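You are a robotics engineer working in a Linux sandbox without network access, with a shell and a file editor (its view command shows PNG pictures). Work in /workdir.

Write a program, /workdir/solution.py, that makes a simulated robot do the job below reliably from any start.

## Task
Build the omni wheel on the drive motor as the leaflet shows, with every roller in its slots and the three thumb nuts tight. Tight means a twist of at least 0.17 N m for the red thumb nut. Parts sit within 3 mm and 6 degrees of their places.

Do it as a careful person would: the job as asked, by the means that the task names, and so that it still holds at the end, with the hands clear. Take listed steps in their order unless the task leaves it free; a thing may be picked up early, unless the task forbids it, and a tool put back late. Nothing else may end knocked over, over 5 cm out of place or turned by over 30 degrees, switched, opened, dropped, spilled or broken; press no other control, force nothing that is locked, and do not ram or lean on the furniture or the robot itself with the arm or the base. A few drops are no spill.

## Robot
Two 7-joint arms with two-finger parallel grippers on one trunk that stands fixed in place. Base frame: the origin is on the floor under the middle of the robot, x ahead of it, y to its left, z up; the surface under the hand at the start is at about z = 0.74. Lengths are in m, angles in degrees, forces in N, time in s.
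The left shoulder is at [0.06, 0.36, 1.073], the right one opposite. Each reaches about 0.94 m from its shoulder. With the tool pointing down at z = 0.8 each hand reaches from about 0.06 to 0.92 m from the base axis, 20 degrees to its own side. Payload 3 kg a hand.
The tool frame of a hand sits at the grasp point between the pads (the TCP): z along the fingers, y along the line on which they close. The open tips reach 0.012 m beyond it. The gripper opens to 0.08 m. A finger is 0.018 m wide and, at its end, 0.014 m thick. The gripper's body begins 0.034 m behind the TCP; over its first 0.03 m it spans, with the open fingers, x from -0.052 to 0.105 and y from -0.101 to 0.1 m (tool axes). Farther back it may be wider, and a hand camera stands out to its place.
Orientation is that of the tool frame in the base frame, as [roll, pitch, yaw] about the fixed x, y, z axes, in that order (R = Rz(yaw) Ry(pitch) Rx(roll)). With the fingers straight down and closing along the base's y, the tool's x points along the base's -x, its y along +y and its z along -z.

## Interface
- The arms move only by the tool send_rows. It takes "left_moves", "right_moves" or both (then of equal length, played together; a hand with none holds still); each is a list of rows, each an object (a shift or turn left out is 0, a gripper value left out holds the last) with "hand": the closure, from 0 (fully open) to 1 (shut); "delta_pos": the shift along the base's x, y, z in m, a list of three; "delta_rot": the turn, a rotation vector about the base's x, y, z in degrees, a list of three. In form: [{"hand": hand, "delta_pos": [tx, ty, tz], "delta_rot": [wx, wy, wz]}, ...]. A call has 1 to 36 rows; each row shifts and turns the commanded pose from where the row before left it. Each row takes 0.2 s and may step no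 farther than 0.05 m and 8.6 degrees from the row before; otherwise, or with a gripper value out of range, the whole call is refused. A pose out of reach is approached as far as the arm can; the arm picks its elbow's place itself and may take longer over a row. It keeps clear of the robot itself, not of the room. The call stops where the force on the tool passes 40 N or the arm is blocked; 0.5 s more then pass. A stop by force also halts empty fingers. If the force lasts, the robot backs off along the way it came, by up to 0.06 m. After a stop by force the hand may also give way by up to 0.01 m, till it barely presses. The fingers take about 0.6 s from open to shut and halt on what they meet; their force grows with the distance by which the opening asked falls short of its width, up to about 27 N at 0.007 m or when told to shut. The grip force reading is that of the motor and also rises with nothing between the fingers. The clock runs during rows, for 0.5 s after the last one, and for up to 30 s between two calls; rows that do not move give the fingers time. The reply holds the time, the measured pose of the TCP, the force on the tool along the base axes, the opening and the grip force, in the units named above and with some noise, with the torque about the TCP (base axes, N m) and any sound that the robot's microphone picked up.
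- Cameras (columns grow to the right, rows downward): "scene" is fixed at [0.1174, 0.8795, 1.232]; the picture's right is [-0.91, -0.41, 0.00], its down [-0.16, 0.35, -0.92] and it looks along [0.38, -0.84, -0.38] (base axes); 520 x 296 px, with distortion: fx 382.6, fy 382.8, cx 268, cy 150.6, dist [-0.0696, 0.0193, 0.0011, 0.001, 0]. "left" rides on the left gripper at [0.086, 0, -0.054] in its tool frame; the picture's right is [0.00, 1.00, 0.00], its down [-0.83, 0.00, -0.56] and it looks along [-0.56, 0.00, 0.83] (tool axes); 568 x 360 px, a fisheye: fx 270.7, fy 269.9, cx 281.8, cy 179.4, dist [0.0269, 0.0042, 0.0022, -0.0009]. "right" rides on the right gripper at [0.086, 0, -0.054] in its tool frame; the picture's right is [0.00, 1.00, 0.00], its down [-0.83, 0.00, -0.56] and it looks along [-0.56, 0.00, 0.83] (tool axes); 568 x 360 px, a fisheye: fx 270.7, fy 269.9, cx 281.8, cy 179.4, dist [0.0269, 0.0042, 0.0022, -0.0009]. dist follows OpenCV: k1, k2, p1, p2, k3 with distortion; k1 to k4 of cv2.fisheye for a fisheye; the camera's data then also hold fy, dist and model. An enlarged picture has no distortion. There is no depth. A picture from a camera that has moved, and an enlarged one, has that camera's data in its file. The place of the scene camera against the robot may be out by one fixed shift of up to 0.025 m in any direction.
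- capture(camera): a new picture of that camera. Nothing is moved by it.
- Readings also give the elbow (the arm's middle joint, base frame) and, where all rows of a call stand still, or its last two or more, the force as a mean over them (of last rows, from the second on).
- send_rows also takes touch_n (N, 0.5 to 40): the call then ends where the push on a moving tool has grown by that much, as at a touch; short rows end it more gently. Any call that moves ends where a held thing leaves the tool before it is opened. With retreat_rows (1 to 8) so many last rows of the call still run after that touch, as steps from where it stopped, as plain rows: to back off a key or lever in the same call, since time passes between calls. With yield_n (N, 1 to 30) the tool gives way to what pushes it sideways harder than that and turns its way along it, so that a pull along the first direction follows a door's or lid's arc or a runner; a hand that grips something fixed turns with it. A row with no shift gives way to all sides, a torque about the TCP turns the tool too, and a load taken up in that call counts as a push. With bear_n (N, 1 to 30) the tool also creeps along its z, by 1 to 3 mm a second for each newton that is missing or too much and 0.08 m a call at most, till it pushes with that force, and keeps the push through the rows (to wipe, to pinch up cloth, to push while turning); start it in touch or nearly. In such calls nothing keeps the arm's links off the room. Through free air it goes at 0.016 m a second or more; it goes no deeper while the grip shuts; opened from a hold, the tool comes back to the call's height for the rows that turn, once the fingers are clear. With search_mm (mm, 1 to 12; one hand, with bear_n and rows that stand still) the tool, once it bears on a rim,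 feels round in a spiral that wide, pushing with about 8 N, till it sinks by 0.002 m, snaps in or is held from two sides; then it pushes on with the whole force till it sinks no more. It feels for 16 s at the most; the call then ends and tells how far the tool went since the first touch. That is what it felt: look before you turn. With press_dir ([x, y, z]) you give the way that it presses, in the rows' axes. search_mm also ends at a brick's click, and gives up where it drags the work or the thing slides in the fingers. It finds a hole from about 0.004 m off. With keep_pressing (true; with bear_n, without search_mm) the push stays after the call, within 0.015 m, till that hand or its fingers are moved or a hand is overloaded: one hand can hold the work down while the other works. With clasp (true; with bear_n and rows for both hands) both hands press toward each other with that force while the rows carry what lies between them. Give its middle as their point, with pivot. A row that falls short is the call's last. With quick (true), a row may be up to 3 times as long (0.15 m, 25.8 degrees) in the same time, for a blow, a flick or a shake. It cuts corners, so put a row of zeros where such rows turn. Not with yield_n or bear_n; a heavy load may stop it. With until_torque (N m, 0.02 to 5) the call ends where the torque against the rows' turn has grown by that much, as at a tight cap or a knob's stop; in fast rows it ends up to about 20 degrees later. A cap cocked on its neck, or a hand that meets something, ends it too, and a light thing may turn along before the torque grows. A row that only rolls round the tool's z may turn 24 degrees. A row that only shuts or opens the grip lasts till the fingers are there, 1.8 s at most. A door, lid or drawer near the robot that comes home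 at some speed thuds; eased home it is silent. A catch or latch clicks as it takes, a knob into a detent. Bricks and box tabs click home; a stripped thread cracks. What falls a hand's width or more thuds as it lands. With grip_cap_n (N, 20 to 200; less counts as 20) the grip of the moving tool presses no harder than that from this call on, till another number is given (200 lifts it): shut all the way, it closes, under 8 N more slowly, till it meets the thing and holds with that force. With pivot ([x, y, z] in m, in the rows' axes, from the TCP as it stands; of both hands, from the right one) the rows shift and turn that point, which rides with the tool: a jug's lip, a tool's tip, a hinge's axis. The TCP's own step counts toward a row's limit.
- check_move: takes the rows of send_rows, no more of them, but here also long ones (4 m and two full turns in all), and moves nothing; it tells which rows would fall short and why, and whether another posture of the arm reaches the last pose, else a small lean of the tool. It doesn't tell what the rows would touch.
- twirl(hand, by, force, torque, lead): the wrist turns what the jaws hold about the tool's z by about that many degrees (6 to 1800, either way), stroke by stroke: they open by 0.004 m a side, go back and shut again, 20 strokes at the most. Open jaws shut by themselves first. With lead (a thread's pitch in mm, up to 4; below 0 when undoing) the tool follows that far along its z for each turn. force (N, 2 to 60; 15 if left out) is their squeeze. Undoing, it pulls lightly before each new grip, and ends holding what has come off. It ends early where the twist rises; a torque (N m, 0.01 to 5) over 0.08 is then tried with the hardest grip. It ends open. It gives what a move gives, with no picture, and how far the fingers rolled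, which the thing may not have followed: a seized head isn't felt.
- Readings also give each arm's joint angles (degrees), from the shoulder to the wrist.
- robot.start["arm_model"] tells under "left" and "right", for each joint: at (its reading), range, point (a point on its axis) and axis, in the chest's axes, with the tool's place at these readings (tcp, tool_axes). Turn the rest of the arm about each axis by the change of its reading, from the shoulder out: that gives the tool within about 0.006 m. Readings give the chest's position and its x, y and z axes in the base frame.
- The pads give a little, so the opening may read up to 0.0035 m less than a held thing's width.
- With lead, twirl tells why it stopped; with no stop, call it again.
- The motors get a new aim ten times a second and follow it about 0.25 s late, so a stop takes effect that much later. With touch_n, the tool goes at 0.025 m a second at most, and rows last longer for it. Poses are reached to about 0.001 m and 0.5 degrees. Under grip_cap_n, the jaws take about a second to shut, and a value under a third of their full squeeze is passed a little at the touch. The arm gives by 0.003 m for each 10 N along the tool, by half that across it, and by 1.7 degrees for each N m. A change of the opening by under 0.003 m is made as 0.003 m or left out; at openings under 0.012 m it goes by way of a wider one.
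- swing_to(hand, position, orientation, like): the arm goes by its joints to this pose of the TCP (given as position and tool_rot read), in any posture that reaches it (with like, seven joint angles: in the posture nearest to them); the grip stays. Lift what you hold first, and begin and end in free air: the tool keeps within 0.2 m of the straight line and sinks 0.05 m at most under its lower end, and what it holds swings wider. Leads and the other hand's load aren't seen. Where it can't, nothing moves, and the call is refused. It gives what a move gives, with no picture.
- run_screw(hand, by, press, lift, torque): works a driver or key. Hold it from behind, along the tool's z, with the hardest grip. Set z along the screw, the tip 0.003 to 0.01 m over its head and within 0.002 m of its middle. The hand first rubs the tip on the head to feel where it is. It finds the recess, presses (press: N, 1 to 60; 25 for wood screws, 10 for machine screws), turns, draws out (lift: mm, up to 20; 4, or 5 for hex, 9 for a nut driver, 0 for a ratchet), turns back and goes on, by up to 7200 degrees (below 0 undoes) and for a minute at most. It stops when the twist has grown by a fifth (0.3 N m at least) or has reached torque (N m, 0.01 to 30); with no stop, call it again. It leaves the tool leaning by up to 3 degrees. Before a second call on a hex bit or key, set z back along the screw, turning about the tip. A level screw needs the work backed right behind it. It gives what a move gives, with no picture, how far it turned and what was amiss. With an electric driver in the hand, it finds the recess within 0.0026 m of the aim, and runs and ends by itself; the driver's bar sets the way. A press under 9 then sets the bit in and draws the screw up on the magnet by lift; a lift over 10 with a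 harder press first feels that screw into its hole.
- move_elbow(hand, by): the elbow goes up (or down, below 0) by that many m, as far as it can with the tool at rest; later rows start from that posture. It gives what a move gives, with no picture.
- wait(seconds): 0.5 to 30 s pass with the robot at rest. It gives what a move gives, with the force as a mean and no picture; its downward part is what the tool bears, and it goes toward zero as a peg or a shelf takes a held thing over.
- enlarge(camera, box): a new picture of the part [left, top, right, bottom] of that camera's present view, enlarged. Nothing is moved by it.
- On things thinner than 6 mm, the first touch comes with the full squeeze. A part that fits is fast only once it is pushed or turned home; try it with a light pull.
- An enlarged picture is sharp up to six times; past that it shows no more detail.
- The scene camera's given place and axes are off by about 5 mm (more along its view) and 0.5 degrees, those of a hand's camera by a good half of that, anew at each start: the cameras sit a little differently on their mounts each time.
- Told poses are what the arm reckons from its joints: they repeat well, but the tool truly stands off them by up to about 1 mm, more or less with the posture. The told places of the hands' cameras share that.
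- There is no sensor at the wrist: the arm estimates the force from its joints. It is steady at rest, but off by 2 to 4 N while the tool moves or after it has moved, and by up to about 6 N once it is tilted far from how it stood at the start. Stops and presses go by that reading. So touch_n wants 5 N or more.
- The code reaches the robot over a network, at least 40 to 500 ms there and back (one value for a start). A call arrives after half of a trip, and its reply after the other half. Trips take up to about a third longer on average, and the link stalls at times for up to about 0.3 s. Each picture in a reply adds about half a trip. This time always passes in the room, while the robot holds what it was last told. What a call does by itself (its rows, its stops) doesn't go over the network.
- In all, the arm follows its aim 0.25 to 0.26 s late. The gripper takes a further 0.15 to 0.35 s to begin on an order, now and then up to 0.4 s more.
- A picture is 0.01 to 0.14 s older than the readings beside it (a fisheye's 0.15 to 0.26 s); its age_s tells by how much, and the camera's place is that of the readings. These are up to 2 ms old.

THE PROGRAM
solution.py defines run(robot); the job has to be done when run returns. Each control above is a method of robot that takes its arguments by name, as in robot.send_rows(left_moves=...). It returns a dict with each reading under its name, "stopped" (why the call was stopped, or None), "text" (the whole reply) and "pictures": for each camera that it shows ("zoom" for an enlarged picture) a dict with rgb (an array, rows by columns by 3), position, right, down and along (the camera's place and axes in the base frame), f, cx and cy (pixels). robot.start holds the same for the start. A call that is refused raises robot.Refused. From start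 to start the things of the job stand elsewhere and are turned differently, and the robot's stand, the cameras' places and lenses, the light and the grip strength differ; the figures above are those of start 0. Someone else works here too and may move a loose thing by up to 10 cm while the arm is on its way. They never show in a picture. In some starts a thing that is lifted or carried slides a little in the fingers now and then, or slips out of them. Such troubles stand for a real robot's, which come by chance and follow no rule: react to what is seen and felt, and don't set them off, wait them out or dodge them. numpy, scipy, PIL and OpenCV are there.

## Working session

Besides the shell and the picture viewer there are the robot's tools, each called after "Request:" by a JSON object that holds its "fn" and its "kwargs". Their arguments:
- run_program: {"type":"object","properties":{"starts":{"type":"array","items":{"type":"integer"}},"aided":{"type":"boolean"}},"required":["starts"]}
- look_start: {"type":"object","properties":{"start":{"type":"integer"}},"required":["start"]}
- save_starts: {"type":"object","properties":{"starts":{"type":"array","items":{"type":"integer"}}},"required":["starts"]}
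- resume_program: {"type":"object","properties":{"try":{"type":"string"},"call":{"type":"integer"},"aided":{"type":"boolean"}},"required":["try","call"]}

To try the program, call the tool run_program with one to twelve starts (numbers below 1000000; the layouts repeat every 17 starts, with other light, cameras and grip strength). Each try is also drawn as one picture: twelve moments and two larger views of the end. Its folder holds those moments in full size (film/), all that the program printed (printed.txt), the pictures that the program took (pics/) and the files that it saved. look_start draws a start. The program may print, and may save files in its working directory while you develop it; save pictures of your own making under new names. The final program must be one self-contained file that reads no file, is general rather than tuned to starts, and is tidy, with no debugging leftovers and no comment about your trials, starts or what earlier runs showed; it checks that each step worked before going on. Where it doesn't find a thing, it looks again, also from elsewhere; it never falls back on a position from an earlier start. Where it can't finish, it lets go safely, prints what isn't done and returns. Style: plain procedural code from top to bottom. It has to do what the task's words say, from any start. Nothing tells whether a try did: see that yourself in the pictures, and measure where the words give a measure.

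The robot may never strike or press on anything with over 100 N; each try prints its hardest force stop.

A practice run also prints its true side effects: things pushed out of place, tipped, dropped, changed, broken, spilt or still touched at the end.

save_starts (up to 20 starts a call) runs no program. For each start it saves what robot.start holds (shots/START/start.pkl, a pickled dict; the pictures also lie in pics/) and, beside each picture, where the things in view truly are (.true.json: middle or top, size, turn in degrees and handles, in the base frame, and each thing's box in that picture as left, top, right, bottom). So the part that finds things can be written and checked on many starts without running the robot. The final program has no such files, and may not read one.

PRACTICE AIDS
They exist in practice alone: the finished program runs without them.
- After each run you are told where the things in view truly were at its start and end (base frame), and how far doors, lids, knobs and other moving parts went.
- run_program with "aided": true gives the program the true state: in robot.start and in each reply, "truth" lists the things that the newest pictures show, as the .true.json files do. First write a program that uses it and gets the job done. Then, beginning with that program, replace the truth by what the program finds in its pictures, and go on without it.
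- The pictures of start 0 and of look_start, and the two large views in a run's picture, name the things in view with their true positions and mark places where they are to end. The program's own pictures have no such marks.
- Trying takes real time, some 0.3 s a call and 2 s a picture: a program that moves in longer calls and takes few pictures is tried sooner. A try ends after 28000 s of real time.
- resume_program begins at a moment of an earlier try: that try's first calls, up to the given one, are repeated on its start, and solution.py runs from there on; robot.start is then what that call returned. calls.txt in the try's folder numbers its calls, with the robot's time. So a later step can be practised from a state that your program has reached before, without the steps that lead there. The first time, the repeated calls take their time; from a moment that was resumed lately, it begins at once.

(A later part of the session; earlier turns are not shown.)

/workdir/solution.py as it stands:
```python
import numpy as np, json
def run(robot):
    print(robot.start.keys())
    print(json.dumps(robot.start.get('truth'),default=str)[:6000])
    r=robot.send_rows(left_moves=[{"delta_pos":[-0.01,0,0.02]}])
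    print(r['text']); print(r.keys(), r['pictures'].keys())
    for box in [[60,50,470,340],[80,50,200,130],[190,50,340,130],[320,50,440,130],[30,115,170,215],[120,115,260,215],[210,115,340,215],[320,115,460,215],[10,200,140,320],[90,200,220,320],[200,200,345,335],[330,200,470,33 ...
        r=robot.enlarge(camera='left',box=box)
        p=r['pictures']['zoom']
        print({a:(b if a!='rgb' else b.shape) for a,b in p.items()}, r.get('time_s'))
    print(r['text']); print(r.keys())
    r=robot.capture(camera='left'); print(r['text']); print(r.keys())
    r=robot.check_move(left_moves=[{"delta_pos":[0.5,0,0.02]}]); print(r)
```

```bash
cd /workdir && ls -R runs/003_start3 | head -70; cat runs/003_start3/calls.txt; cut -c1-700 runs/003_start3/printed.txt | head -90
```

```text
runs/003_start3:
calls.txt
film
film.png
pics
printed.txt
solution.py

runs/003_start3/film:
00_0s.png
01_0s.png
02_0s.png
03_0s.png
04_0s.png
05_0s.png
06_2s.png
07_2s.png
08_2s.png
09_2s.png
10_2s.png
11_2s.png

runs/003_start3/pics:
000_left.json
000_left.png
000_right.json
000_right.png
000_scene.json
000_scene.png
002_zoom.json
002_zoom.png
003_zoom.json
003_zoom.png
004_zoom.json
004_zoom.png
005_zoom.json
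005_zoom.png
006_zoom.json
006_zoom.png
007_zoom.json
007_zoom.png
008_zoom.json
008_zoom.png
009_zoom.json
009_zoom.png
010_zoom.json
010_zoom.png
011_zoom.json
011_zoom.png
012_zoom.json
012_zoom.png
013_zoom.json
013_zoom.png
014_left.json
014_left.png
1 1.2 s send_rows
2 1.3 s enlarge
3 1.4 s enlarge
4 1.5 s enlarge
5 1.6 s enlarge
6 1.6 s enlarge
7 1.7 s enlarge
8 1.8 s enlarge
9 1.9 s enlarge
10 2.0 s enlarge
11 2.1 s enlarge
12 2.2 s enlarge
13 2.3 s enlarge
14 2.4 s capture
15 2.4 s check_move
dict_keys(['stopped', 'text', 'time_s', 'left_position', 'left_tool_rot', 'left_wrist_force', 'left_torque', 'left_opening', 'left_gripper_force', 'left_joint angles', 'left_elbow', 'right_position', 'right_tool_rot', 'right_wrist_force', 'right_torque', 'right_opening', 'right_gripper_force', 'right_joint angles', 'right_elbow', 'chest position', 'chest axes', 'truth', 'pictures', 'arm_model'])
[{"name": "drive motor", "centre": [0.456, 0.016, 0.806], "size": [0.13, 0.13, 0.131], "yaw": -92.0, "tilt": 0, "foot_top_z": [0.74, 0.871]}, {"name": "brass bush", "centre": [0.312, 0.325, 0.762], "size": [0.025, 0.025, 0.044], "yaw": -90.0, "tilt": 0, "foot_top_z": [0.74, 0.784]}, {"name": "grey star plate", "centre": [0.309, 0.195, 0.746], "size": [0.141, 0.149, 0.012], "yaw": -86.0, "tilt": 0, "foot_top_z": [0.74, 0.752]}, {"name": "orange star plate", "centre": [0.504, 0.214, 0.754], "size": [0.149, 0.149, 0.028], "yaw": -179.0, "tilt": 0, "foot_top_z": [0.74, 0.768]}, {"name": "white star plate", "centre": [0.42, 0.459, 0.744], "size": [0.149, 0.141, 0.008], "yaw": -7.0, "tilt": 0, "fo
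time_s: 1.2
left_position: [0.6515, 0.1182, 1.0256]
left_tool_rot: [-180.0, 0.0, -180.0]
left_wrist_force: [-0.4, 0.4, 1.2]
left_torque: [-0.08, -0.04, -0.05]
left_opening: 0.0801
left_gripper_force: 0.1
left_joint angles: [18.4, 18.0, 4.3, 101.3, -1.6, 60.7, 23.3]
left_elbow: [0.225, 0.299, 1.3479]
right_position: [0.5782, -0.2877, 1.0397]
right_tool_rot: [180.0, 0.0, 180.0]
right_wrist_force: [0.4, -0.7, -0.8]
right_torque: [0.12, 0.02, -0.01]
right_opening: 0.0801
right_gripper_force: 0.1
right_joint angles: [5.2, -2.2, 2.7, 126.1, 0.1, 56.1, 7.9]
right_elbow: [0.1291, -0.3499, 1.392]
left joints allow a turn about the tool's z of: [240.0, -100.0]
chest position: [0.0001, -0.0001, 1.073]
chest axes: [[1.0, 0.0, 0.0], [0.0, 1.0, 0.0], [0.0, 0.0, 1.0]]
dict_keys(['stopped', 'text', 'time_s', 'left_position', 'left_tool_rot', 'left_wrist_force', 'left_torque', 'left_opening', 'left_gripper_force', 'left_joint angles', 'left_elbow', 'right_position', 'right_tool_rot', 'right_wrist_force', 'right_torque', 'right_opening', 'right_gripper_force', 'right_joint angles', 'right_elbow', "left joints allow a turn about the tool's z of", 'chest position', 'chest axes', 'truth', 'pictures']) dict_keys([])
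{'position': array([0.565 , 0.1186, 1.0801]), 'right': array([ 7.e-04,  1.e+00, -1.e-04]), 'down': array([ 8.265e-01, -6.000e-04,  5.629e-01]), 'along': array([ 5.629e-01, -6.000e-04, -8.265e-01]), 'f': 263.5, 'cx': 319.2, 'cy': 256.0, 'age_s': 0.217, 'rgb': (568, 568, 3)} None
{'position': array([0.5649, 0.1187, 1.0802]), 'right': array([ 7.e-04,  1.e+00, -1.e-04]), 'down': array([ 8.265e-01, -6.000e-04,  5.629e-01]), 'along': array([ 5.629e-01, -5.000e-04, -8.265e-01]), 'f': 841.4, 'cx': 832.2, 'cy': 631.5, 'age_s': 0.206, 'rgb': (568, 568, 3)} None
{'position': array([0.5649, 0.1186, 1.0801]), 'right': array([ 7.e-04,  1.e+00, -1.e-04]), 'down': array([ 8.266e-01, -6.000e-04,  5.629e-01]), 'along': array([ 5.629e-01, -5.000e-04, -8.266e-01]), 'f': 924.4, 'cx': 350.6, 'cy': 617.4, 'age_s': 0.216, 'rgb': (568, 568, 3)} None
{'position': array([0.565 , 0.1186, 1.0801]), 'right': array([ 8.e-04,  1.e+00, -1.e-04]), 'down': array([ 8.266e-01, -6.000e-04,  5.628e-01]), 'along': array([ 5.628e-01, -5.000e-04, -8.266e-01]), 'f': 1001.1, 'cx': -143.9, 'cy': 668.9, 'age_s': 0.229, 'rgb': (568, 568, 3)} None
{'position': array([0.5649, 0.1186, 1.0801]), 'right': array([ 8.e-04,  1.e+00, -1.e-04]), 'down': array([ 8.266e-01, -7.000e-04,  5.628e-01]), 'along': array([ 5.628e-01, -5.000e-04, -8.266e-01]), 'f': 649.4, 'cx': 851.2, 'cy': 333.6, 'age_s': 0.219, 'rgb': (568, 568, 3)} None
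{'position': array([0.5649, 0.1186, 1.0801]), 'right': array([ 8.e-04,  1.e+00, -0.e+00]), 'down': array([ 8.266e-01, -7.000e-04,  5.628e-01]), 'along': array([ 5.628e-01, -5.000e-04, -8.266e-01]), 'f': 938.6, 'cx': 643.5, 'cy': 342.2, 'age_s': 0.209, 'rgb': (568, 568, 3)} None
{'position': array([0.5649, 0.1186, 1.0801]), 'right': array([ 8.e-04,  1.e+00, -0.e+00]), 'down': array([ 8.266e-01, -7.000e-04,  5.628e-01]), 'along': array([ 5.628e-01, -5.000e-04, -8.266e-01]), 'f': 1140.8, 'cx': 314.7, 'cy': 348.1, 'age_s': 0.232, 'rgb': (568, 568, 3)} None
{'position': array([0.5649, 0.1186, 1.0801]), 'right': array([ 8.e-04,  1.e+00, -0.e+00]), 'down': array([ 8.266e-01, -7.000e-04,  5.628e-01]), 'along': array([ 5.628e-01, -5.000e-04, -8.266e-01]), 'f': 895.2, 'cx': -127.5, 'cy': 341.2, 'age_s': 0.212, 'rgb': (568, 568, 3)} None
{'position': array([0.5649, 0.1186, 1.0801]), 'right': array([ 7.e-04,  1.e+00, -0.e+00]), 'down': array([ 8.266e-01, -6.000e-04,  5.628e-01]), 'along': array([ 5.628e-01, -5.000e-04, -8.266e-01]), 'f': 507.0, 'cx': 858.5, 'cy': 39.9, 'age_s': 0.201, 'rgb': (568, 568, 3)} None
{'position': array([0.5649, 0.1186, 1.0801]), 'right': array([ 7.e-04,  1.e+00, -0.e+00]), 'down': array([ 8.266e-01, -6.000e-04,  5.628e-01]), 'along': array([ 5.628e-01, -5.000e-04, -8.266e-01]), 'f': 807.9, 'cx': 755.7, 'cy': -25.4, 'age_s': 0.224, 'rgb': (568, 568, 3)} None
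{'position': array([0.5649, 0.1186, 1.0801]), 'right': array([ 8.e-04,  1.e+00, -0.e+00]), 'down': array([ 8.266e-01, -7.000e-04,  5.628e-01]), 'along': array([ 5.628e-01, -5.000e-04, -8.266e-01]), 'f': 926.5, 'cx': 322.0, 'cy': -59.2, 'age_s': 0.214, 'rgb': (568, 568, 3)} None
{'position': array([0.5649, 0.1186, 1.0801]), 'right': array([ 8.e-04,  1.e+00, -0.e+00]), 'down': array([ 8.266e-01, -7.000e-04,  5.628e-01]), 'along': array([ 5.628e-01, -5.000e-04, -8.266e-01]), 'f': 752.5, 'cx': -135.6, 'cy': -37.0, 'age_s': 0.227, 'rgb': (568, 568, 3)} None
2.78 times; it has an f, cx and cy of its own
dict_keys(['stopped', 'text', '2.78 times; it has an f, cx and cy of its own', 'truth', 'pictures'])
taken
dict_keys(['stopped', 'text', 'taken', 'truth', 'pictures'])
{'stopped': None, 'text': 'left hand would fall short: row 1 (row 1: the arm is stretched; short by 0.342 m and 0.0 degrees; no clear posture reaches the last pose from here)', 'left hand would fall short': 'row 1 (row 1: the arm is stretched; short by 0.342 m and 0.0 degrees; no clear posture reaches the last pose from here)', 'truth': [{'name': 'drive motor', 'centre': [0.456, 0.016, 0.806], 'size': [0.13, 0.13, 0.131], 'yaw': -92.0, 'tilt': 0, 'foot_top_z': [0.74, 0.871]}, {'name': 'brass bush', 'centre': [0.312, 0.325, 0.762], 'size': [0.025, 0.025, 0.044], 'yaw': -90.0, 'tilt': 0, 'foot_top_z': [0.74, 0.784]}, {'name': 'grey star plate', 'centre': [0.309, 0.195, 0.746], 'size': [0.141, 
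```

```bash
cd /workdir && python3 -c "
from PIL import Image
ims=[Image.open(f'runs/003_start3/pics/{i:03d}_zoom.png').rotate(180) for i in [13,12,11,10,9,8,7,6,5,4,3,2]]
W=Image.new('RGB',(568*3,568*2))
for k,im in enumerate(ims[:6]): W.paste(im,((k%3)*568,(k//3)*568))
W.save('tmp/leaf1.png')
W=Image.new('RGB',(568*3,568*2))
for k,im in enumerate(ims[6:]): W.paste(im,((k%3)*568,(k//3)*568))
W.save('tmp/leaf2.png')
"
```

```text
(no output)
```

View /workdir/tmp/leaf1.png

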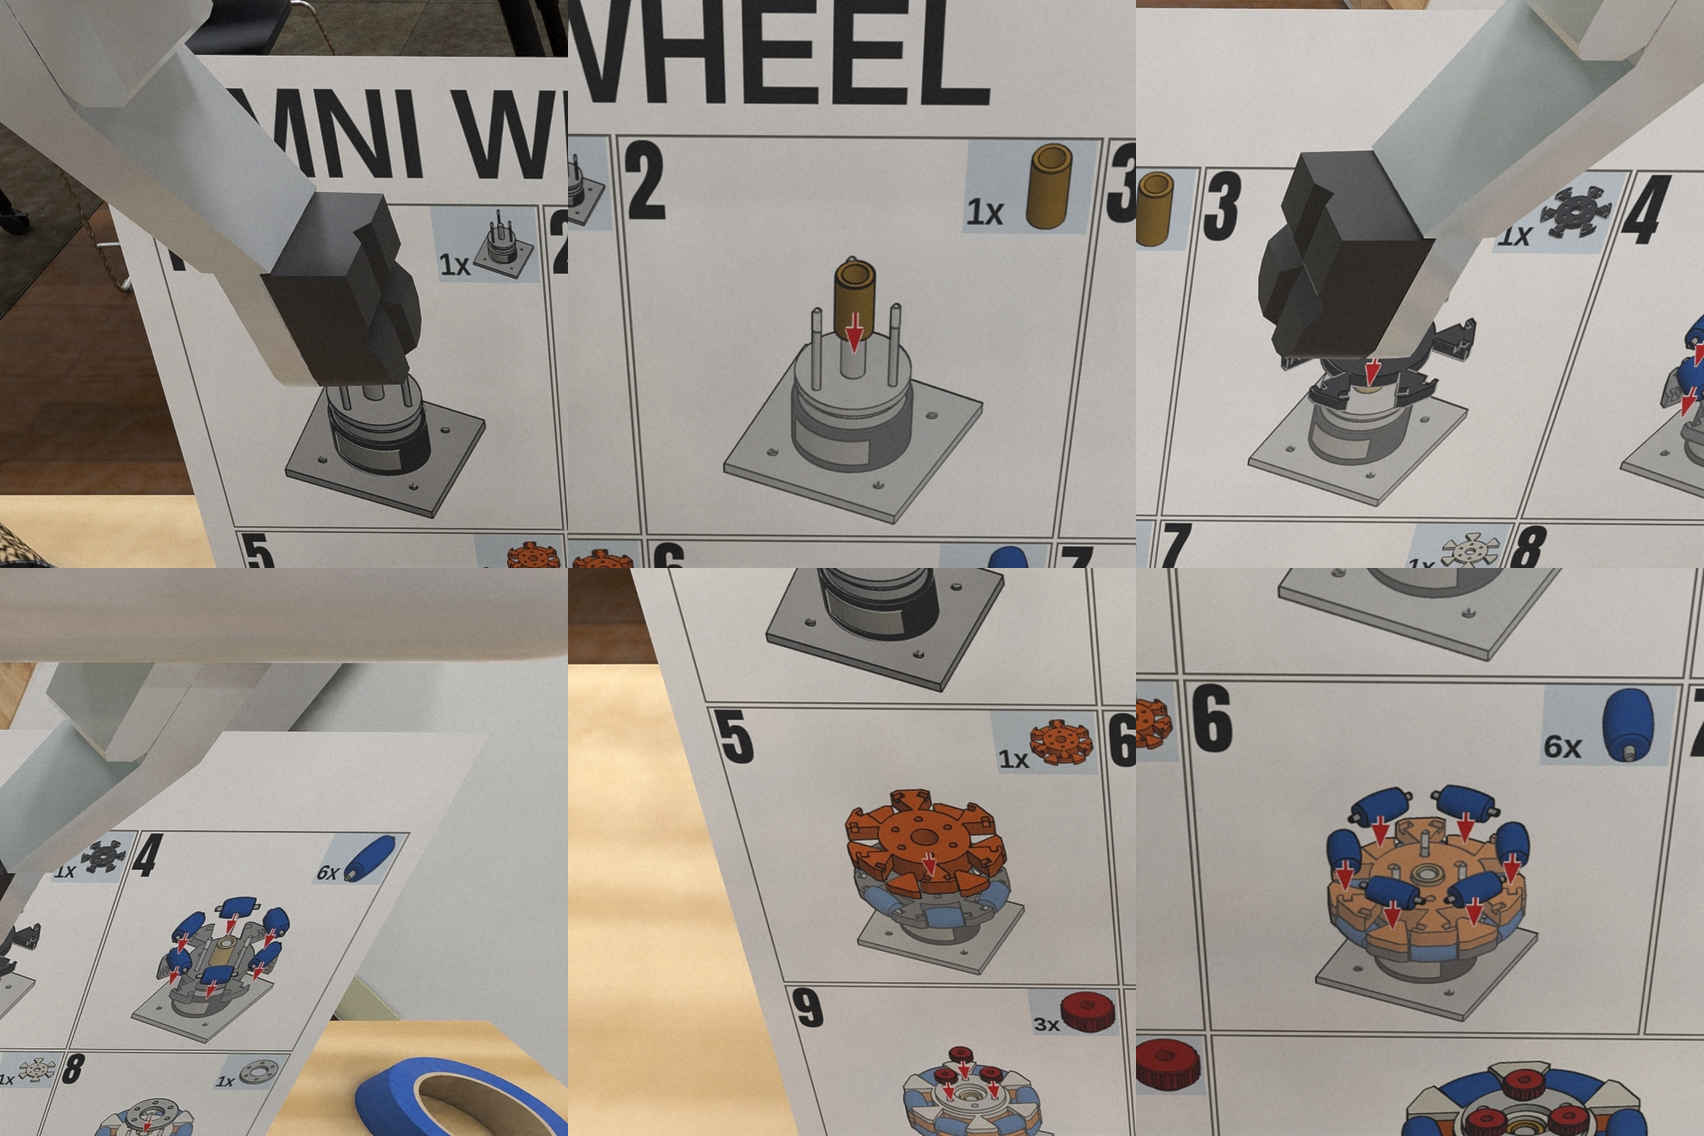

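View /workdir/tmp/leaf2.png

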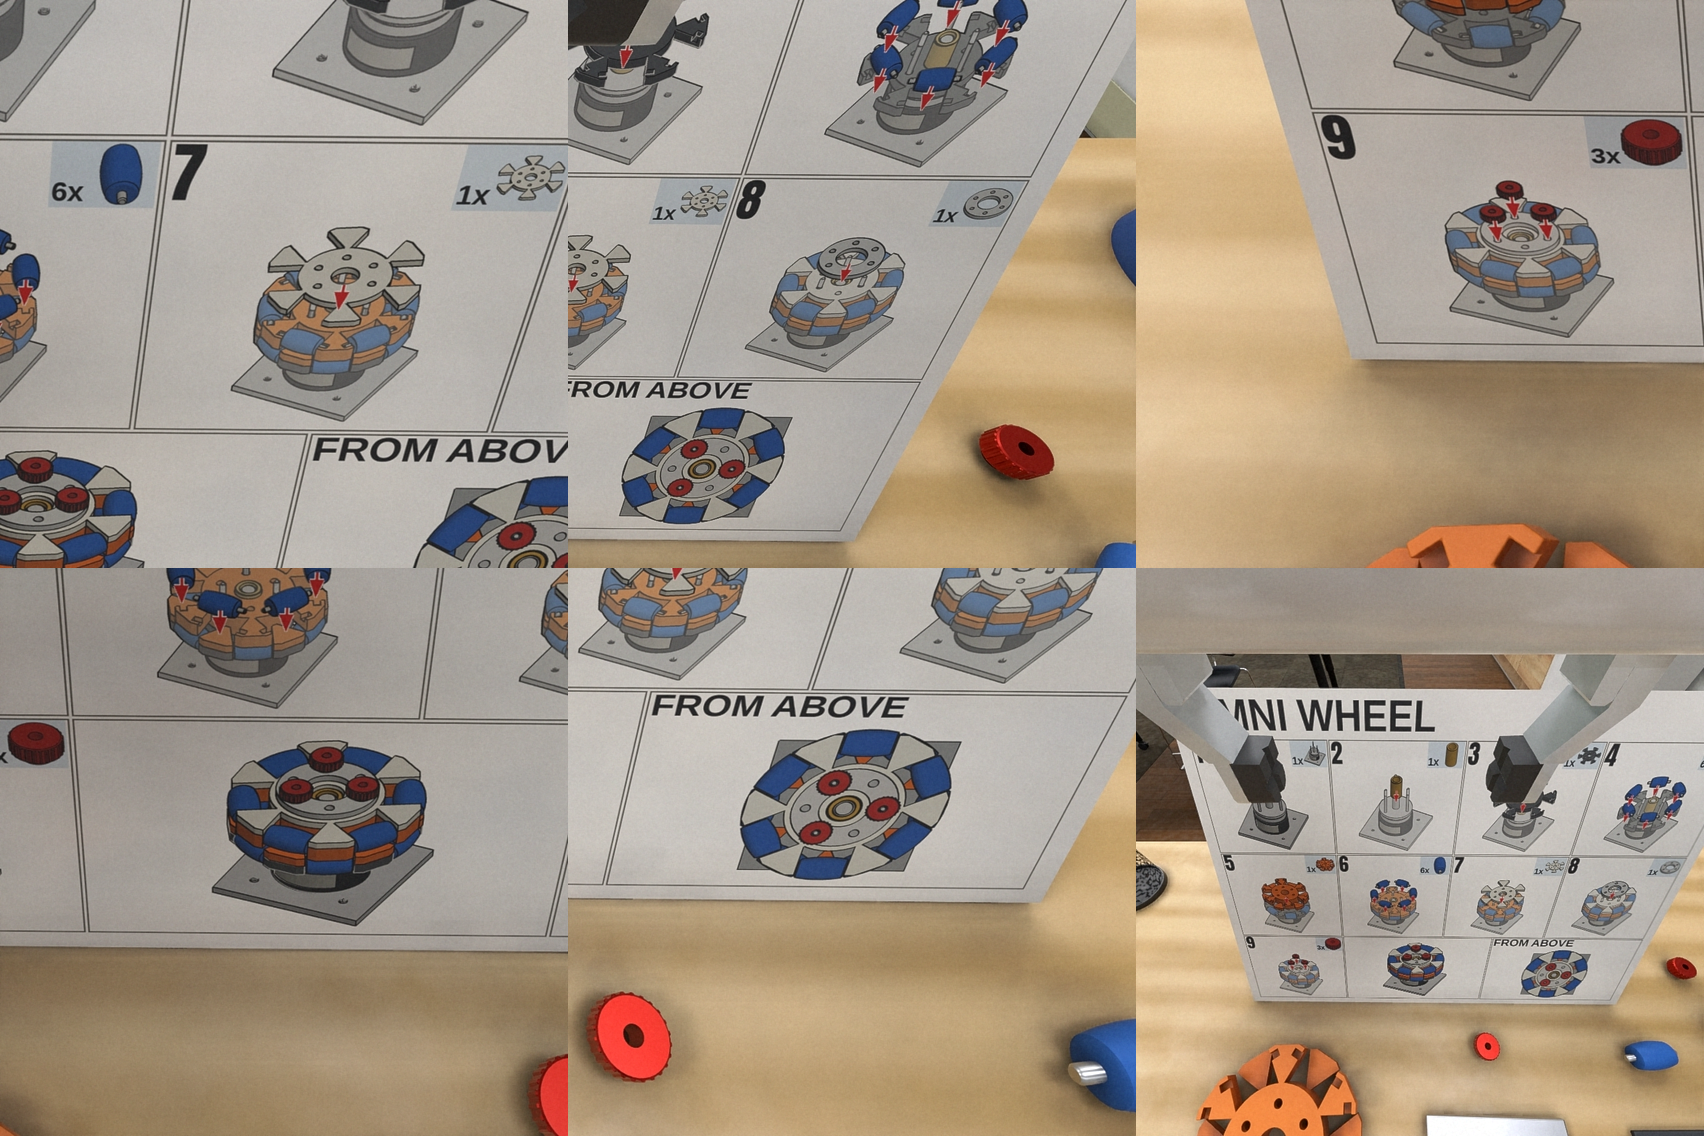

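```bash
cd /workdir && mkdir -p dev && cat > dev/base.py <<'E'
import numpy as np, json, pickle, cv2
from scipy.spatial.transform import Rotation as Rot

S = {}
def rpy(a): return Rot.from_euler('xyz', a, degrees=True).as_matrix()
def Rz(a): return Rot.from_euler('z', a, degrees=True).as_matrix()
def Ry(a): return Rot.from_euler('y', a, degrees=True).as_matrix()
def Rx(a): return Rot.from_euler('x', a, degrees=True).as_matrix()
DOWN = np.diag([-1., 1., -1.])
CAMP = np.array([0.086, 0, -0.054])
def init(robot):
    S['robot'] = robot; S['r'] = robot.start
def upd(r):
    if 'left_position' in r: S['r'] = r
    return r
def pose(h):
    r = S['r']; return np.array(r[h + '_position']), rpy(r[h + '_tool_rot'])
def rows_to(p0, R0, p, R, step=0.045, turn=8.0, hand=None):
    d = np.array(p) - p0
    w = Rot.from_matrix(R @ R0.T).as_rotvec(degrees=True)
    n = max(1, int(np.ceil(max(np.linalg.norm(d) / step, np.linalg.norm(w) / turn))))
    row = {'delta_pos': (d / n).tolist(), 'delta_rot': (w / n).tolist()}
    if hand is not None: row['hand'] = hand
    return [dict(row) for _ in range(n)]
def send(h, rows, **k):
    for i in range(0, len(rows), 36):
        r = upd(S['robot'].send_rows(**{h + '_moves': rows[i:i + 36]}, **k))
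        if r['stopped']: print('STOP', r['stopped']); break
    return r
def goto(h, p, R, step=0.045, turn=8.0, hand=None, **k):
    p0, R0 = pose(h)
    r = send(h, rows_to(p0, R0, p, R, step, turn, hand), **k)
    p1, R1 = pose(h)
    print('goto', h, np.round(p, 4), 'err mm', np.round((p1 - p) * 1000, 1), np.round(Rot.from_matrix(R1 @ R.T).as_rotvec(degrees=True), 2), r[h + '_joint angles'], r['time_s'])
    return r
def campose(h):
    c = S['robot'].start['pictures'][h]
    p0 = np.array(S['robot'].start[h + '_position']); R0 = rpy(S['robot'].start[h + '_tool_rot'])
    Rc = np.array([c['right'], c['down'], c['along']]).T
    p, R = pose(h)
    return p + R @ R0.T @ (c['position'] - p0), R @ R0.T @ Rc, c
def fish(h, X):
    pc, Rc, c = campose(h)
    v = (np.atleast_2d(X) - pc) @ Rc
    r = np.hypot(v[:, 0], v[:, 1]); th = np.arctan2(r, v[:, 2]); k = c['dist']
    td = th * (1 + k[0] * th**2 + k[1] * th**4 + k[2] * th**6 + k[3] * th**8)
    return np.c_[c['cx'] + c['f'] * td * v[:, 0] / np.maximum(r, 1e-9), c['cy'] + c['fy'] * td * v[:, 1] / np.maximum(r, 1e-9)]
def zoom(h, X, rad, name=None):
    pc, Rc, c = campose(h)
    u = fish(h, X)[0]; s = c['f'] * rad / np.linalg.norm(np.array(X) - pc)
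    box = [max(0, u[0] - s), max(0, u[1] - s), min(568, u[0] + s), min(360, u[1] + s)]
    r = S['robot'].enlarge(camera=h, box=[int(b) for b in box])
    p = r['pictures']['zoom']
    if name:
        p = dict(p); p['tool'] = pose(h); pickle.dump(p, open(name + '.pkl', 'wb'))
        cv2.imwrite(name + '.png', p['rgb'][..., ::-1])
    return p
def look_pose(X, dist, yaw, lean):
    """lean: angle of the camera's axis from straight down (34.3 with the tool straight down)."""
    R = Rz(yaw) @ Ry(34.25 - lean) @ DOWN
    along = R @ np.array([-0.563, 0, 0.8265])
    return np.array(X) - dist * along - R @ CAMP, R
E
cat > dev/p1.py <<'E'
def run(robot):
    init(robot)
    T={t['name']:t for t in robot.start['truth']}
    h='left'
    goto('right',[0.45,-0.4,1.05],DOWN)
    goto(h,[0.5,0.2,1.05],DOWN)
    for nm,key,z,rad in [('grey','grey star plate',0.752,0.085),('orange','orange star plate',0.768,0.085),('white','white star plate',0.748,0.085),('ring','clamp ring',0.747,0.05),('motor','drive motor',0.83,0.09),('bush','brass bush',0.77,0.04)]:
        X=np.array(T[key]['centre'][:2]+[z])
        p,R=look_pose(X,0.22,0,0)
        goto(h,[p[0],p[1],max(p[2],1.0)],R)
        goto(h,p,R)
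        zoom(h,X,rad,nm+'_top')
        p,R=look_pose(X,0.22,0,45)
        p[2]=max(p[2],0.9)
        goto(h,p,R)
        zoom(h,X,rad,nm+'_side')
        goto(h,[p[0],p[1],1.0],R)
E
cat dev/base.py dev/p1.py > solution.py
```

```text
(no output)
```

Request:
{"fn": "run_program", "kwargs": {"starts": [11], "aided": true}}

```text
start 11: the program ran to its end; ended at 60 s after 38 calls; force stops 0; side effects: none; picture: runs/004_start11/film.png
truly, at the start (base frame, m): drive motor middle [0.592, 0.028, 0.806], turned 91.0 degrees; brass bush middle [0.333, 0.4, 0.762], turned -146.0 degrees; grey star plate middle [0.411, 0.227, 0.746], turned -94.0 degrees; orange star plate middle [0.596, 0.217, 0.754], turned -103.0 degrees; white star plate middle [0.584, 0.401, 0.744], turned -91.0 degrees; clamp ring middle [0.373, -0.054, 0.743], turned 54.0 degrees; blue roller middle [0.42, -0.413, 0.752], turned -168.0 degrees; blue roller middle [0.403, 0.048, 0.752], turned -72.0 degrees; blue roller middle [0.408, -0.261, 0.752], turned -92.0 degrees; blue roller middle [0.467, -0.087, 0.752], turned 55.0 degrees; blue roller middle [0.602, -0.33, 0.758], turned -121.0 degrees; blue roller middle [0.583, -0.47, 0.752], turned -125.0 degrees; blue roller middle [0.635, -0.125, 0.752], turned 79.0 degrees; blue roller middle [0.536, -0.079, 0.752], turned 3.0 degrees; blue roller middle [0.478, -0.005, 0.752], turned 72.0 degrees; blue roller middle [0.67, -0.371, 0.752], turned -81.0 degrees
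truly, at the end (base frame, m): drive motor middle [0.592, 0.028, 0.806], turned 91.0 degrees; brass bush middle [0.333, 0.4, 0.762], turned -146.0 degrees; grey star plate middle [0.411, 0.227, 0.746], turned -94.0 degrees; orange star plate middle [0.596, 0.217, 0.754], turned -103.0 degrees; white star plate middle [0.584, 0.401, 0.744], turned -91.0 degrees; clamp ring middle [0.373, -0.054, 0.743], turned 54.0 degrees; blue roller middle [0.42, -0.413, 0.752], turned -168.0 degrees; blue roller middle [0.403, 0.048, 0.752], turned -72.0 degrees; blue roller middle [0.408, -0.261, 0.752], turned -92.0 degrees; blue roller middle [0.467, -0.087, 0.752], turned 55.0 degrees; blue roller middle [0.602, -0.33, 0.758], turned -121.0 degrees; blue roller middle [0.583, -0.47, 0.752], turned -125.0 degrees; blue roller middle [0.635, -0.125, 0.752], turned 79.0 degrees; blue roller middle [0.536, -0.079, 0.752], turned 3.0 degrees; blue roller middle [0.478, -0.005, 0.752], turned 72.0 degrees; blue roller middle [0.67, -0.371, 0.752], turned -81.0 degrees
] err mm [-0.  -0.1  0.6] [-0.17 -0.05 -0.29] [-21.3, 44.1, 47.8, 76.9, -17.1, 103.5, 26.9] 15.5
goto left [0.6366 0.217  0.895 ] err mm [-0.8 -0.4  0.2] [-0.17  0.15  0.11] [-20.8, 50.7, 44.8, 82.2, -20.7, 92.9, 27.3] 17.1
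goto left [0.535 0.217 0.9  ] err mm [ 0.4  1.7 -1.2] [-0.1  -0.05  0.28] [-42.3, 10.2, 56.2, 143.9, -29.5, 22.3, 39.5] 19.8
goto left [0.535 0.217 1.   ] err mm [ 0.9 -0.3  0. ] [0.2  0.05 0.04] [-42.4, -14.5, 60.2, 141.3, 15.2, 36.7, 6.6] 22.6
goto left [0.6246 0.401  1.    ] err mm [-0.6 -0.6  0.6] [-0.17 -0.35 -0.09] [-37.3, 37.0, 44.7, 85.3, -20.4, 102.2, 10.7] 24.7
goto left [0.6246 0.401  0.875 ] err mm [ 0.7  0.  -1. ] [-0.25  0.35 -0.13] [-35.6, 46.9, 41.1, 89.3, -25.8, 90.8, 13.0] 26.1
goto left [0.523 0.401 0.9  ] err mm [-0.4  0.  -0.2] [ 0.1  -0.25  0.42] [-73.3, 2.3, 67.2, 151.4, -3.8, 16.8, -2.4] 28.9
goto left [0.523 0.401 1.   ] err mm [0.3 0.6 0.4] [-0.1  -0.05 -0.02] [-59.2, -21.6, 54.9, 146.3, 30.0, 39.2, -27.0] 31.0
goto left [ 0.4136 -0.054   1.    ] err mm [-1.2  0.4  0.2] [ 0.41  0.05 -0.18] [-88.0, -32.9, 119.5, 101.0, 43.0, 97.5, 19.6] 34.1
goto left [ 0.4136 -0.054   0.874 ] err mm [ 0.7 -0.5 -0.4] [-0.25  0.35 -0.13] [-93.1, -44.0, 127.0, 103.9, 51.4, 88.3, 11.9] 35.5
goto left [ 0.312 -0.054  0.9  ] err mm [-0.8  0.2  0.1] [-0.39 -0.15 -0.08] [-34.5, -35.7, 100.1, 141.2, 46.0, 35.9, 30.2] 38.4
goto left [ 0.312 -0.054  1.   ] err mm [0.6 0.8 0. ] [0.1  0.15 0.22] [-19.6, -38.5, 78.3, 138.2, 37.9, 51.0, 33.3] 40.4
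goto left [0.6326 0.028  1.    ] err mm [-0.6 -2.4  2.4] [-0.17 -0.35 -0.19] [-133.5, -59.2, 131.5, 47.8, 48.3, 118.6, 14.2] 43.0
goto left [0.6326 0.028  0.957 ] err mm [-0.1  0.9 -2.4] [0.08 0.25 0.04] [-131.6, -61.3, 130.9, 52.6, 48.9, 114.4, 11.9] 44.3
goto left [0.531  0.028  0.9485] err mm [0.6 1.1 0.3] [-0.2  -0.15  0.06] [-69.5, -43.7, 101.6, 123.7, 51.7, 48.0, 3.0] 47.1
goto left [0.531 0.028 1.   ] err mm [-0.5 -1.1 -0.3] [ 0.2  -0.05  0.04] [-64.9, -42.0, 94.2, 121.9, 46.4, 53.5, 5.9] 49.0
goto left [0.3736 0.4    1.    ] err mm [ 0.7  0.2 -0.6] [-0.33  0.15 -0.17] [-69.3, -26.9, 61.3, 141.6, 13.5, 87.0, -23.2] 51.6
goto left [0.3736 0.4    0.897 ] err mm [ 0.5 -0.2  1.2] [0.41 0.15 0.32] [-87.3, -7.5, 82.5, 147.0, 3.5, 68.4, -9.0] 53.8
goto left [0.272 0.4   0.9  ] err mm [31.4  0.1 -1.3] [ 0.13 14.35 -0.19] [-64.3, -84.9, 78.8, 173.5, 75.2, 88.0, -57.9] 57.8
goto left [0.272 0.4   1.   ] err mm [ 30.5   0.5 -89.1] [ 0.11 12.95 -0.09] [-66.2, -98.6, 79.4, 173.6, 78.4, 100.7, -60.3] 59.6
```

```bash
cd /workdir && ls runs/004_start11 && cat > tmp/mont.py <<'E'
import sys
from PIL import Image, ImageDraw
import os
def mont(files,out,cols=3,size=568,label=True):
    n=len(files); rows=(n+cols-1)//cols
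    ims=[Image.open(f).convert('RGB') for f in files]
    hs=[int(size*im.height/im.width) for im in ims]
    H=max(hs)
    W=Image.new('RGB',(size*cols,H*rows))
    for k,im in enumerate(ims):
        im=im.resize((size,hs[k]),Image.LANCZOS)
        if label: ImageDraw.Draw(im).text((3,3),os.path.basename(files[k]),fill=(255,0,255))
        W.paste(im,((k%cols)*size,(k//cols)*H))
    W.save(out)
if __name__=='__main__':
    mont(sys.argv[4:],sys.argv[1],int(sys.argv[2]),int(sys.argv[3]))
E
cd runs/004_start11; D=$(dirname $(find . -name grey_top.png)); echo $D; python3 ../../tmp/mont.py ../../tmp/m1.png 3 568 $D/{grey,orange,white}_top.png $D/{grey,orange,white}_side.png;  python3 ../../tmp/mont.py ../../tmp/m2.png 3 568 $D/{ring,motor,bush}_top.png $D/{ring,motor,bush}_side.png; head -8 printed.txt
```

```text
bush_side.pkl
bush_side.png
bush_top.pkl
bush_top.png
calls.txt
film
film.png
grey_side.pkl
grey_side.png
grey_top.pkl
grey_top.png
motor_side.pkl
motor_side.png
motor_top.pkl
motor_top.png
orange_side.pkl
orange_side.png
orange_top.pkl
orange_top.png
pics
printed.txt
ring_side.pkl
ring_side.png
ring_top.pkl
ring_top.png
solution.py
white_side.pkl
white_side.png
white_top.pkl
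white_top.png
.
goto right [ 0.45 -0.4   1.05] err mm [-0.3 -0.3  0.4] [ 0.1 -0.1  0. ] [-2.8, -26.2, -3.0, 148.5, -1.4, 57.5, -4.8] 1.6
goto left [0.5  0.2  1.05] err mm [ 0.1 -0.1 -1. ] [ 0.  -0.2  0.2] [14.2, -12.3, 5.7, 135.8, 1.3, 56.3, 19.1] 2.8
goto left [0.4516 0.227  1.    ] err mm [0.1 0.  1.1] [-0.33  0.05  0.03] [12.4, 2.3, 2.3, 124.7, 8.4, 86.4, 11.6] 4.9
goto left [0.4516 0.227  0.879 ] err mm [-0.3 -0.3 -0.4] [ 0.08  0.25 -0.06] [12.6, 14.5, 2.7, 129.1, 8.4, 70.2, 10.1] 6.3
goto left [0.35  0.227 0.9  ] err mm [ 0.3 -0.3  0.8] [ 0.2  -0.25  0.14] [-16.0, -33.9, 60.0, 172.7, 53.5, 27.1, -7.0] 10.3
goto left [0.35  0.227 1.   ] err mm [-0.1  0.1 -0.2] [-0.    0.05  0.1 ] [-12.7, -55.8, 45.7, 168.5, 41.8, 53.5, -3.8] 12.4
goto left [0.6366 0.217  1.    ] err mm [-0.  -0.1  0.6] [-0.17 -0.05 -0.29] [-21.3, 44.1, 47.8, 76.9, -17.1, 103.5, 26.9] 15.5
goto left [0.6366 0.217  0.895 ] err mm [-0.8 -0.4  0.2] [-0.17  0.15  0.11] [-20.8, 50.7, 44.8, 82.2, -20.7, 92.9, 27.3] 17.1
```

View /workdir/tmp/m1.png

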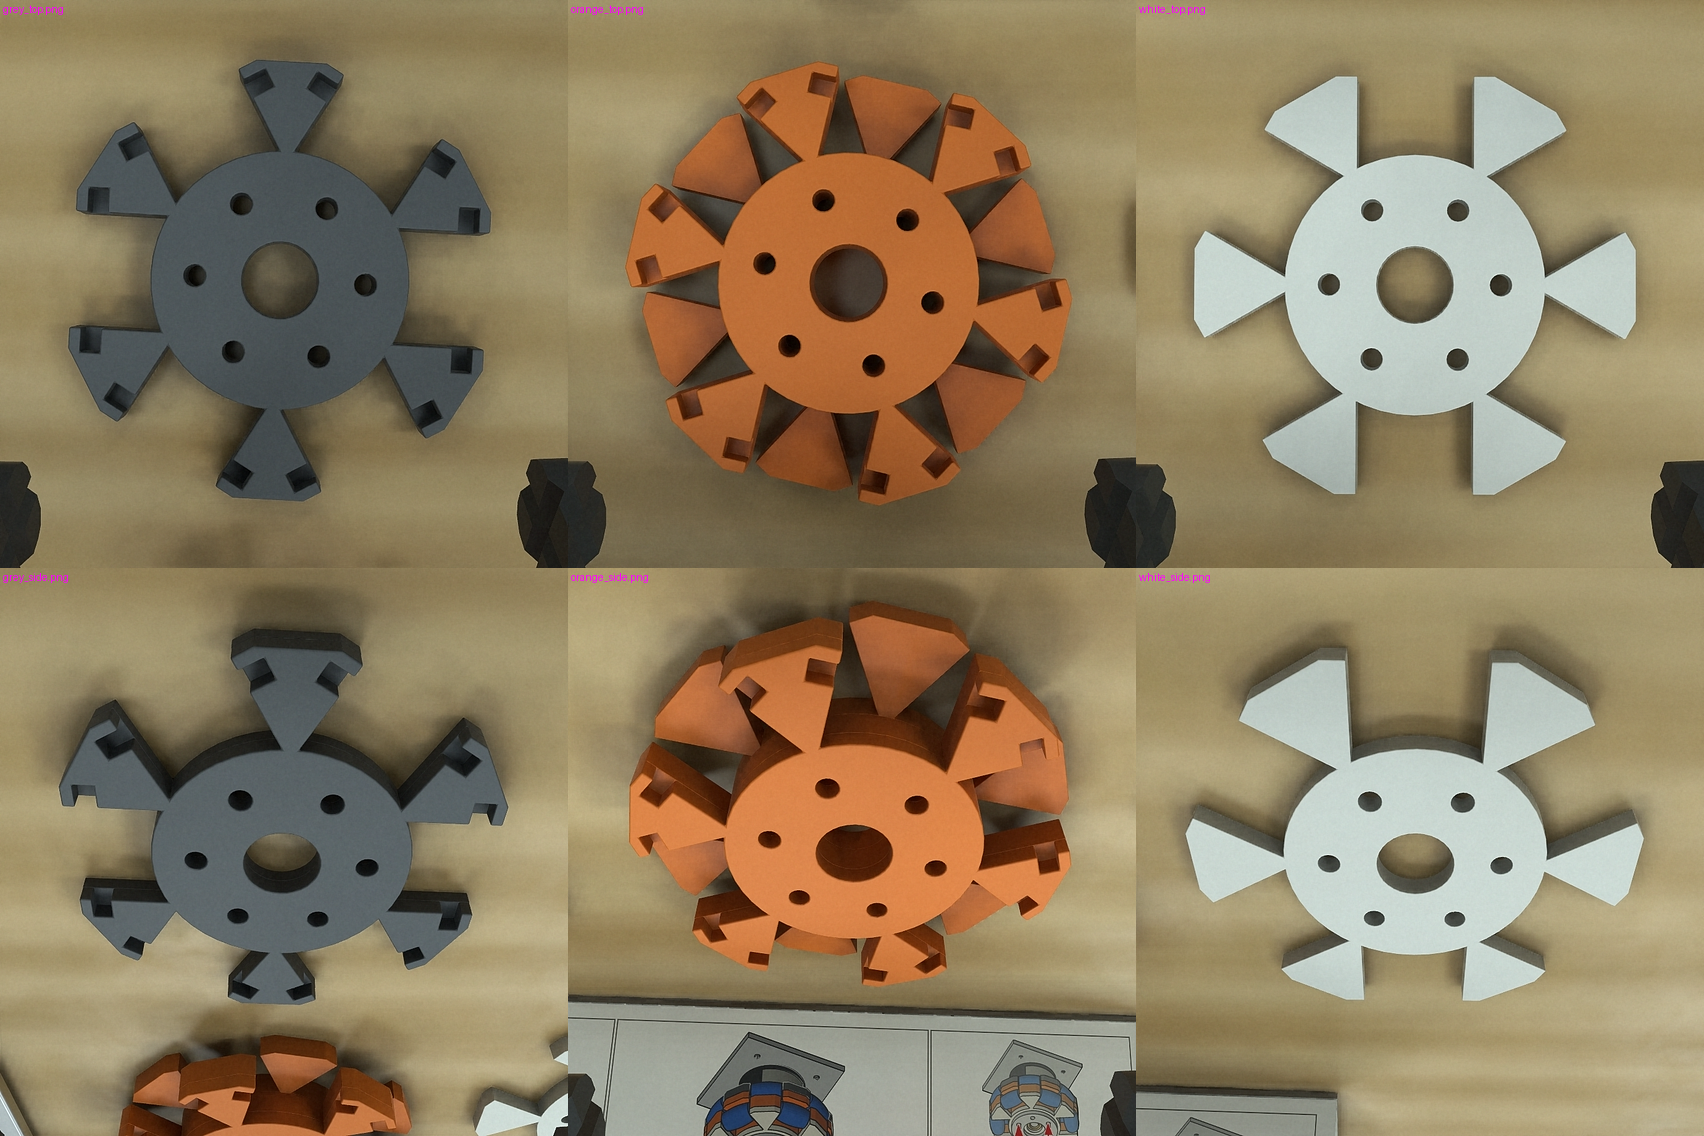

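View /workdir/tmp/m2.png

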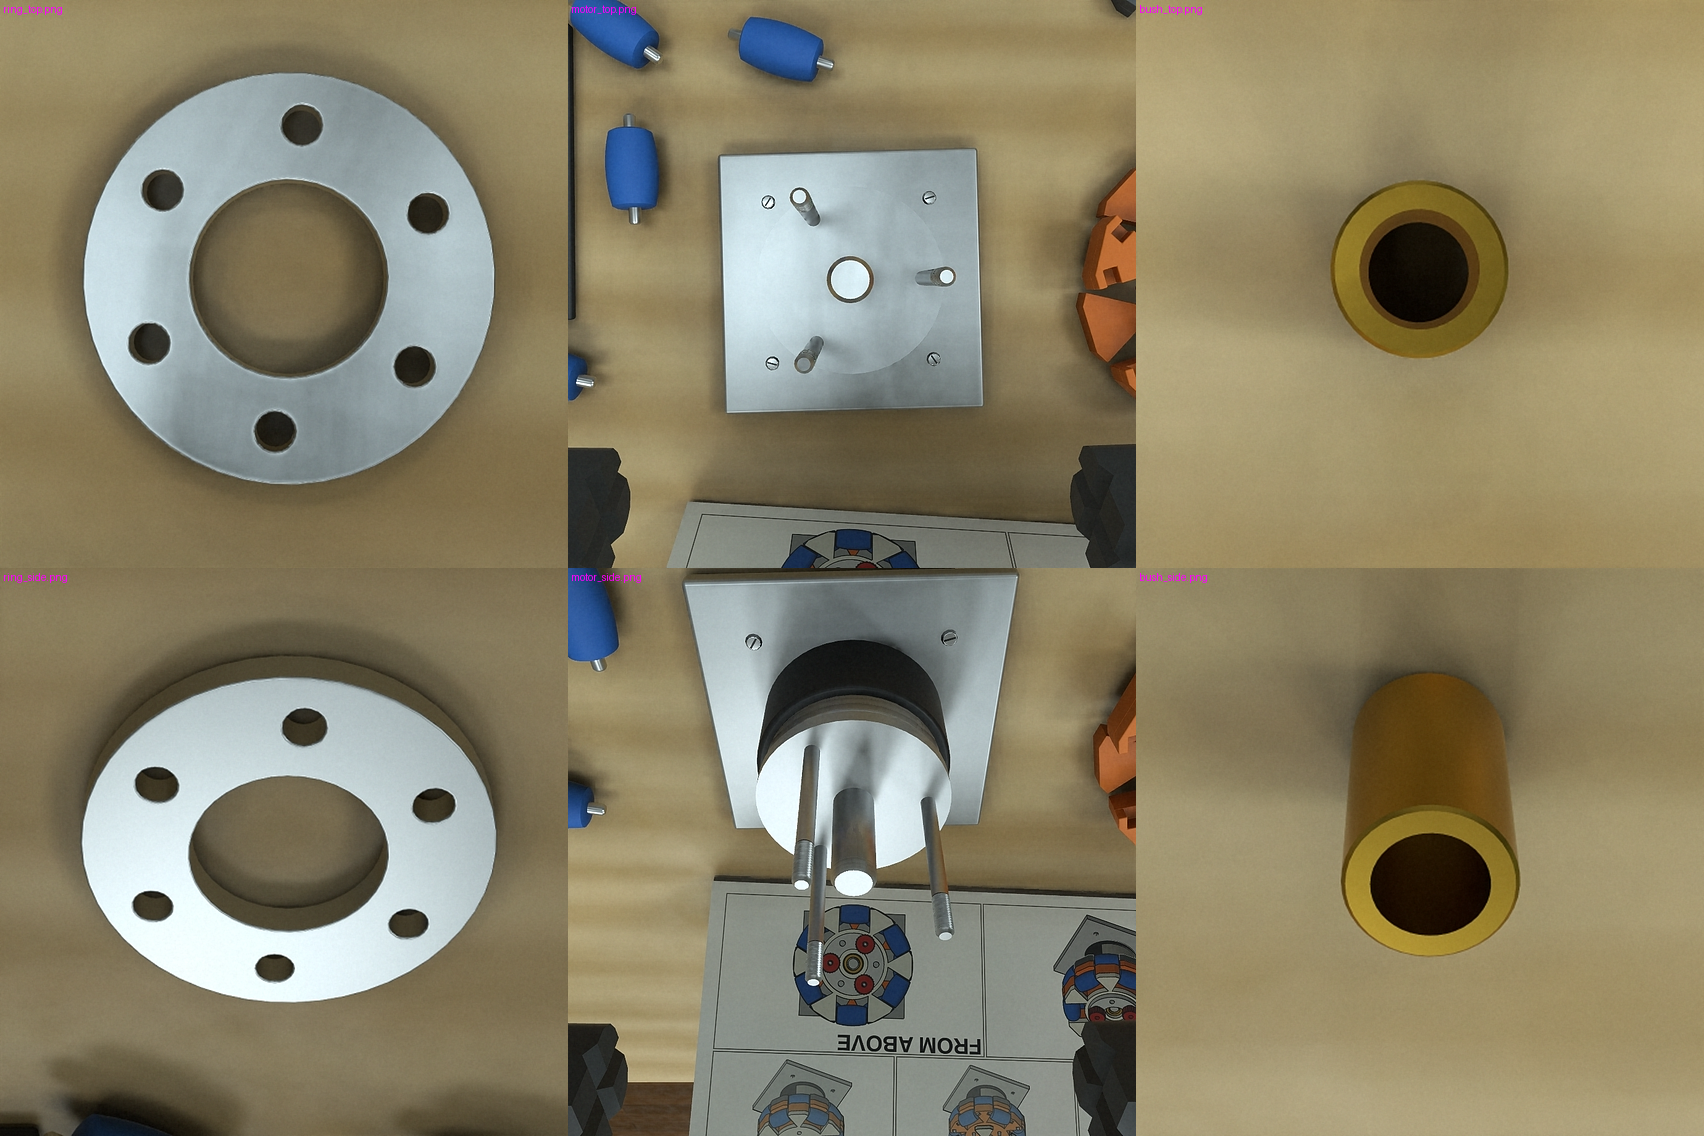

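```bash
cd /workdir && cat > tmp/geo.py <<'E'
import numpy as np, cv2, pickle
def proj(p,X):
    X=np.asarray(X,float)
    v=(X-p['position'])@np.array([p['right'],p['down'],p['along']]).T
    return np.stack([p['cx']+p['f']*v[...,0]/v[...,2],p['cy']+p['f']*v[...,1]/v[...,2]],-1)
def ray(p,u):
    u=np.asarray(u,float)
    return ((u[...,0:1]-p['cx'])/p['f'])*p['right']+((u[...,1:2]-p['cy'])/p['f'])*p['down']+p['along']
def onz(p,u,z):
    d=ray(p,u); return p['position']+d*((z-p['position'][2])/d[...,2:3])
def rect(p,c,z,half,res,yaw=0):
    n=int(2*half/res); g=(np.arange(n)-(n-1)/2)*res
    a,b=np.meshgrid(g,-g)
    cs,sn=np.cos(np.radians(yaw)),np.sin(np.radians(yaw))
    X=np.stack([c[0]+a*cs-b*sn,c[1]+a*sn+b*cs,np.full_like(a,z)],-1)
    u=proj(p,X).astype(np.float32)
    return cv2.remap(p['rgb'],u[...,0],u[...,1],cv2.INTER_CUBIC)
def grid(im,res,step=0.005):
    im=im.copy(); n=im.shape[0]; c=(n-1)/2; o=im.copy()
    k=int(n/2*res/step)
    for i in range(-k,k+1):
        q=int(round(c+i*step/res))
        col=(255,0,255) if i%2==0 else (0,255,255)
        cv2.line(o,(q,0),(q,n),col,1); cv2.line(o,(0,q),(n,q),col,1)
    im=cv2.addWeighted(im,0.75,o,0.25,0)
    for i in range(-k,k+1):
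        q=int(round(c+i*step/res))
        if i%2==0:
            cv2.putText(im,str(int(round(i*step*1000))),(q-8,10),0,0.35,(255,255,255)); cv2.putText(im,str(int(round(-i*step*1000))),(0,q+3),0,0.35,(255,255,255))
    return im
def tri(ps,us):
    A=np.zeros((3,3));b=np.zeros(3)
    for p,u in zip(ps,us):
        d=ray(p,u);d/=np.linalg.norm(d);M=np.eye(3)-np.outer(d,d);A+=M;b+=M@p['position']
    X=np.linalg.solve(A,b); return X,[np.round(proj(p,X)-u,1) for p,u in zip(ps,us)]
E
cat > tmp/a.py <<'E'
from geo import *
L=lambda n:pickle.load(open(f'/workdir/runs/004_start11/{n}.pkl','rb'))
out=[]
for n,z,u,yaw in [('grey',0.752,(280,280),-94),('orange',0.768,(280,282),-103),('white',0.748,(279,285),-91)]:
    p=L(n+'_top'); c=onz(p,u,z); print(n,c,p['f'])
    im=rect(p,c,z,0.08,0.00016,yaw)
    cv2.imwrite(f'/workdir/tmp/{n}_r.png',grid(im,0.00016)[...,::-1])
t,s=L('motor_top'),L('motor_side')
for a,b in [((231,197),(233,316)),((378,276),(377,368)),((236,365),(245,414)),((282,279),(285,314))]:
    print(tri([t,s],[np.array(a),np.array(b)]))
print(tri([t,s],[np.array((200,202)),np.array((185,73))]))
print(tri([t,s],[np.array((356,279)),np.array((360,231))]))
t,s=L('bush_top'),L('bush_side')
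print(np.linalg.norm(onz(t,(195,269),0.784)-onz(t,(372,269),0.784)),np.linalg.norm(onz(t,(223,269),0.784)-onz(t,(344,269),0.784)))
t=L('ring_top')
for a,b in [((84,278),(494,278)),((190,278),(388,278)),((281,125),(322,125)),((302,125),(275,431))]: print(np.linalg.norm(onz(t,a,0.747)-onz(t,b,0.747)))
E
cd tmp; python3 a.py
```

```text
grey [0.40963978 0.22530187 0.752     ] 665.4
orange [0.595558   0.21563294 0.768     ] 668.7
white [0.58415675 0.39971757 0.748     ] 663.9
(array([0.56710771, 0.01285135, 0.86809492]), [array([1.1, 0.1]), array([-1.2,  0. ])])
(array([0.59020777, 0.05584032, 0.86857462]), [array([ 1.1, -0.1]), array([-1. , -0.1])])
(array([0.61627462, 0.01417794, 0.86814828]), [array([0.5, 0. ]), array([-0.4,  0. ])])
(array([0.59092608, 0.02761693, 0.84553298]), [array([0.5, 0. ]), array([-0.6, -0. ])])
(array([ 0.55280014, -0.01246896,  0.74998501]), [array([0.1, 0. ]), array([-0.2,  0. ])])
(array([0.59057083, 0.05665895, 0.80282563]), [array([-0.6,  0. ]), array([0.6, 0. ])])
0.02394170928556059 0.01636693016505445
0.07490595057749264
0.036174079075769895
0.0074938365274754715
0.056126690209510124
```

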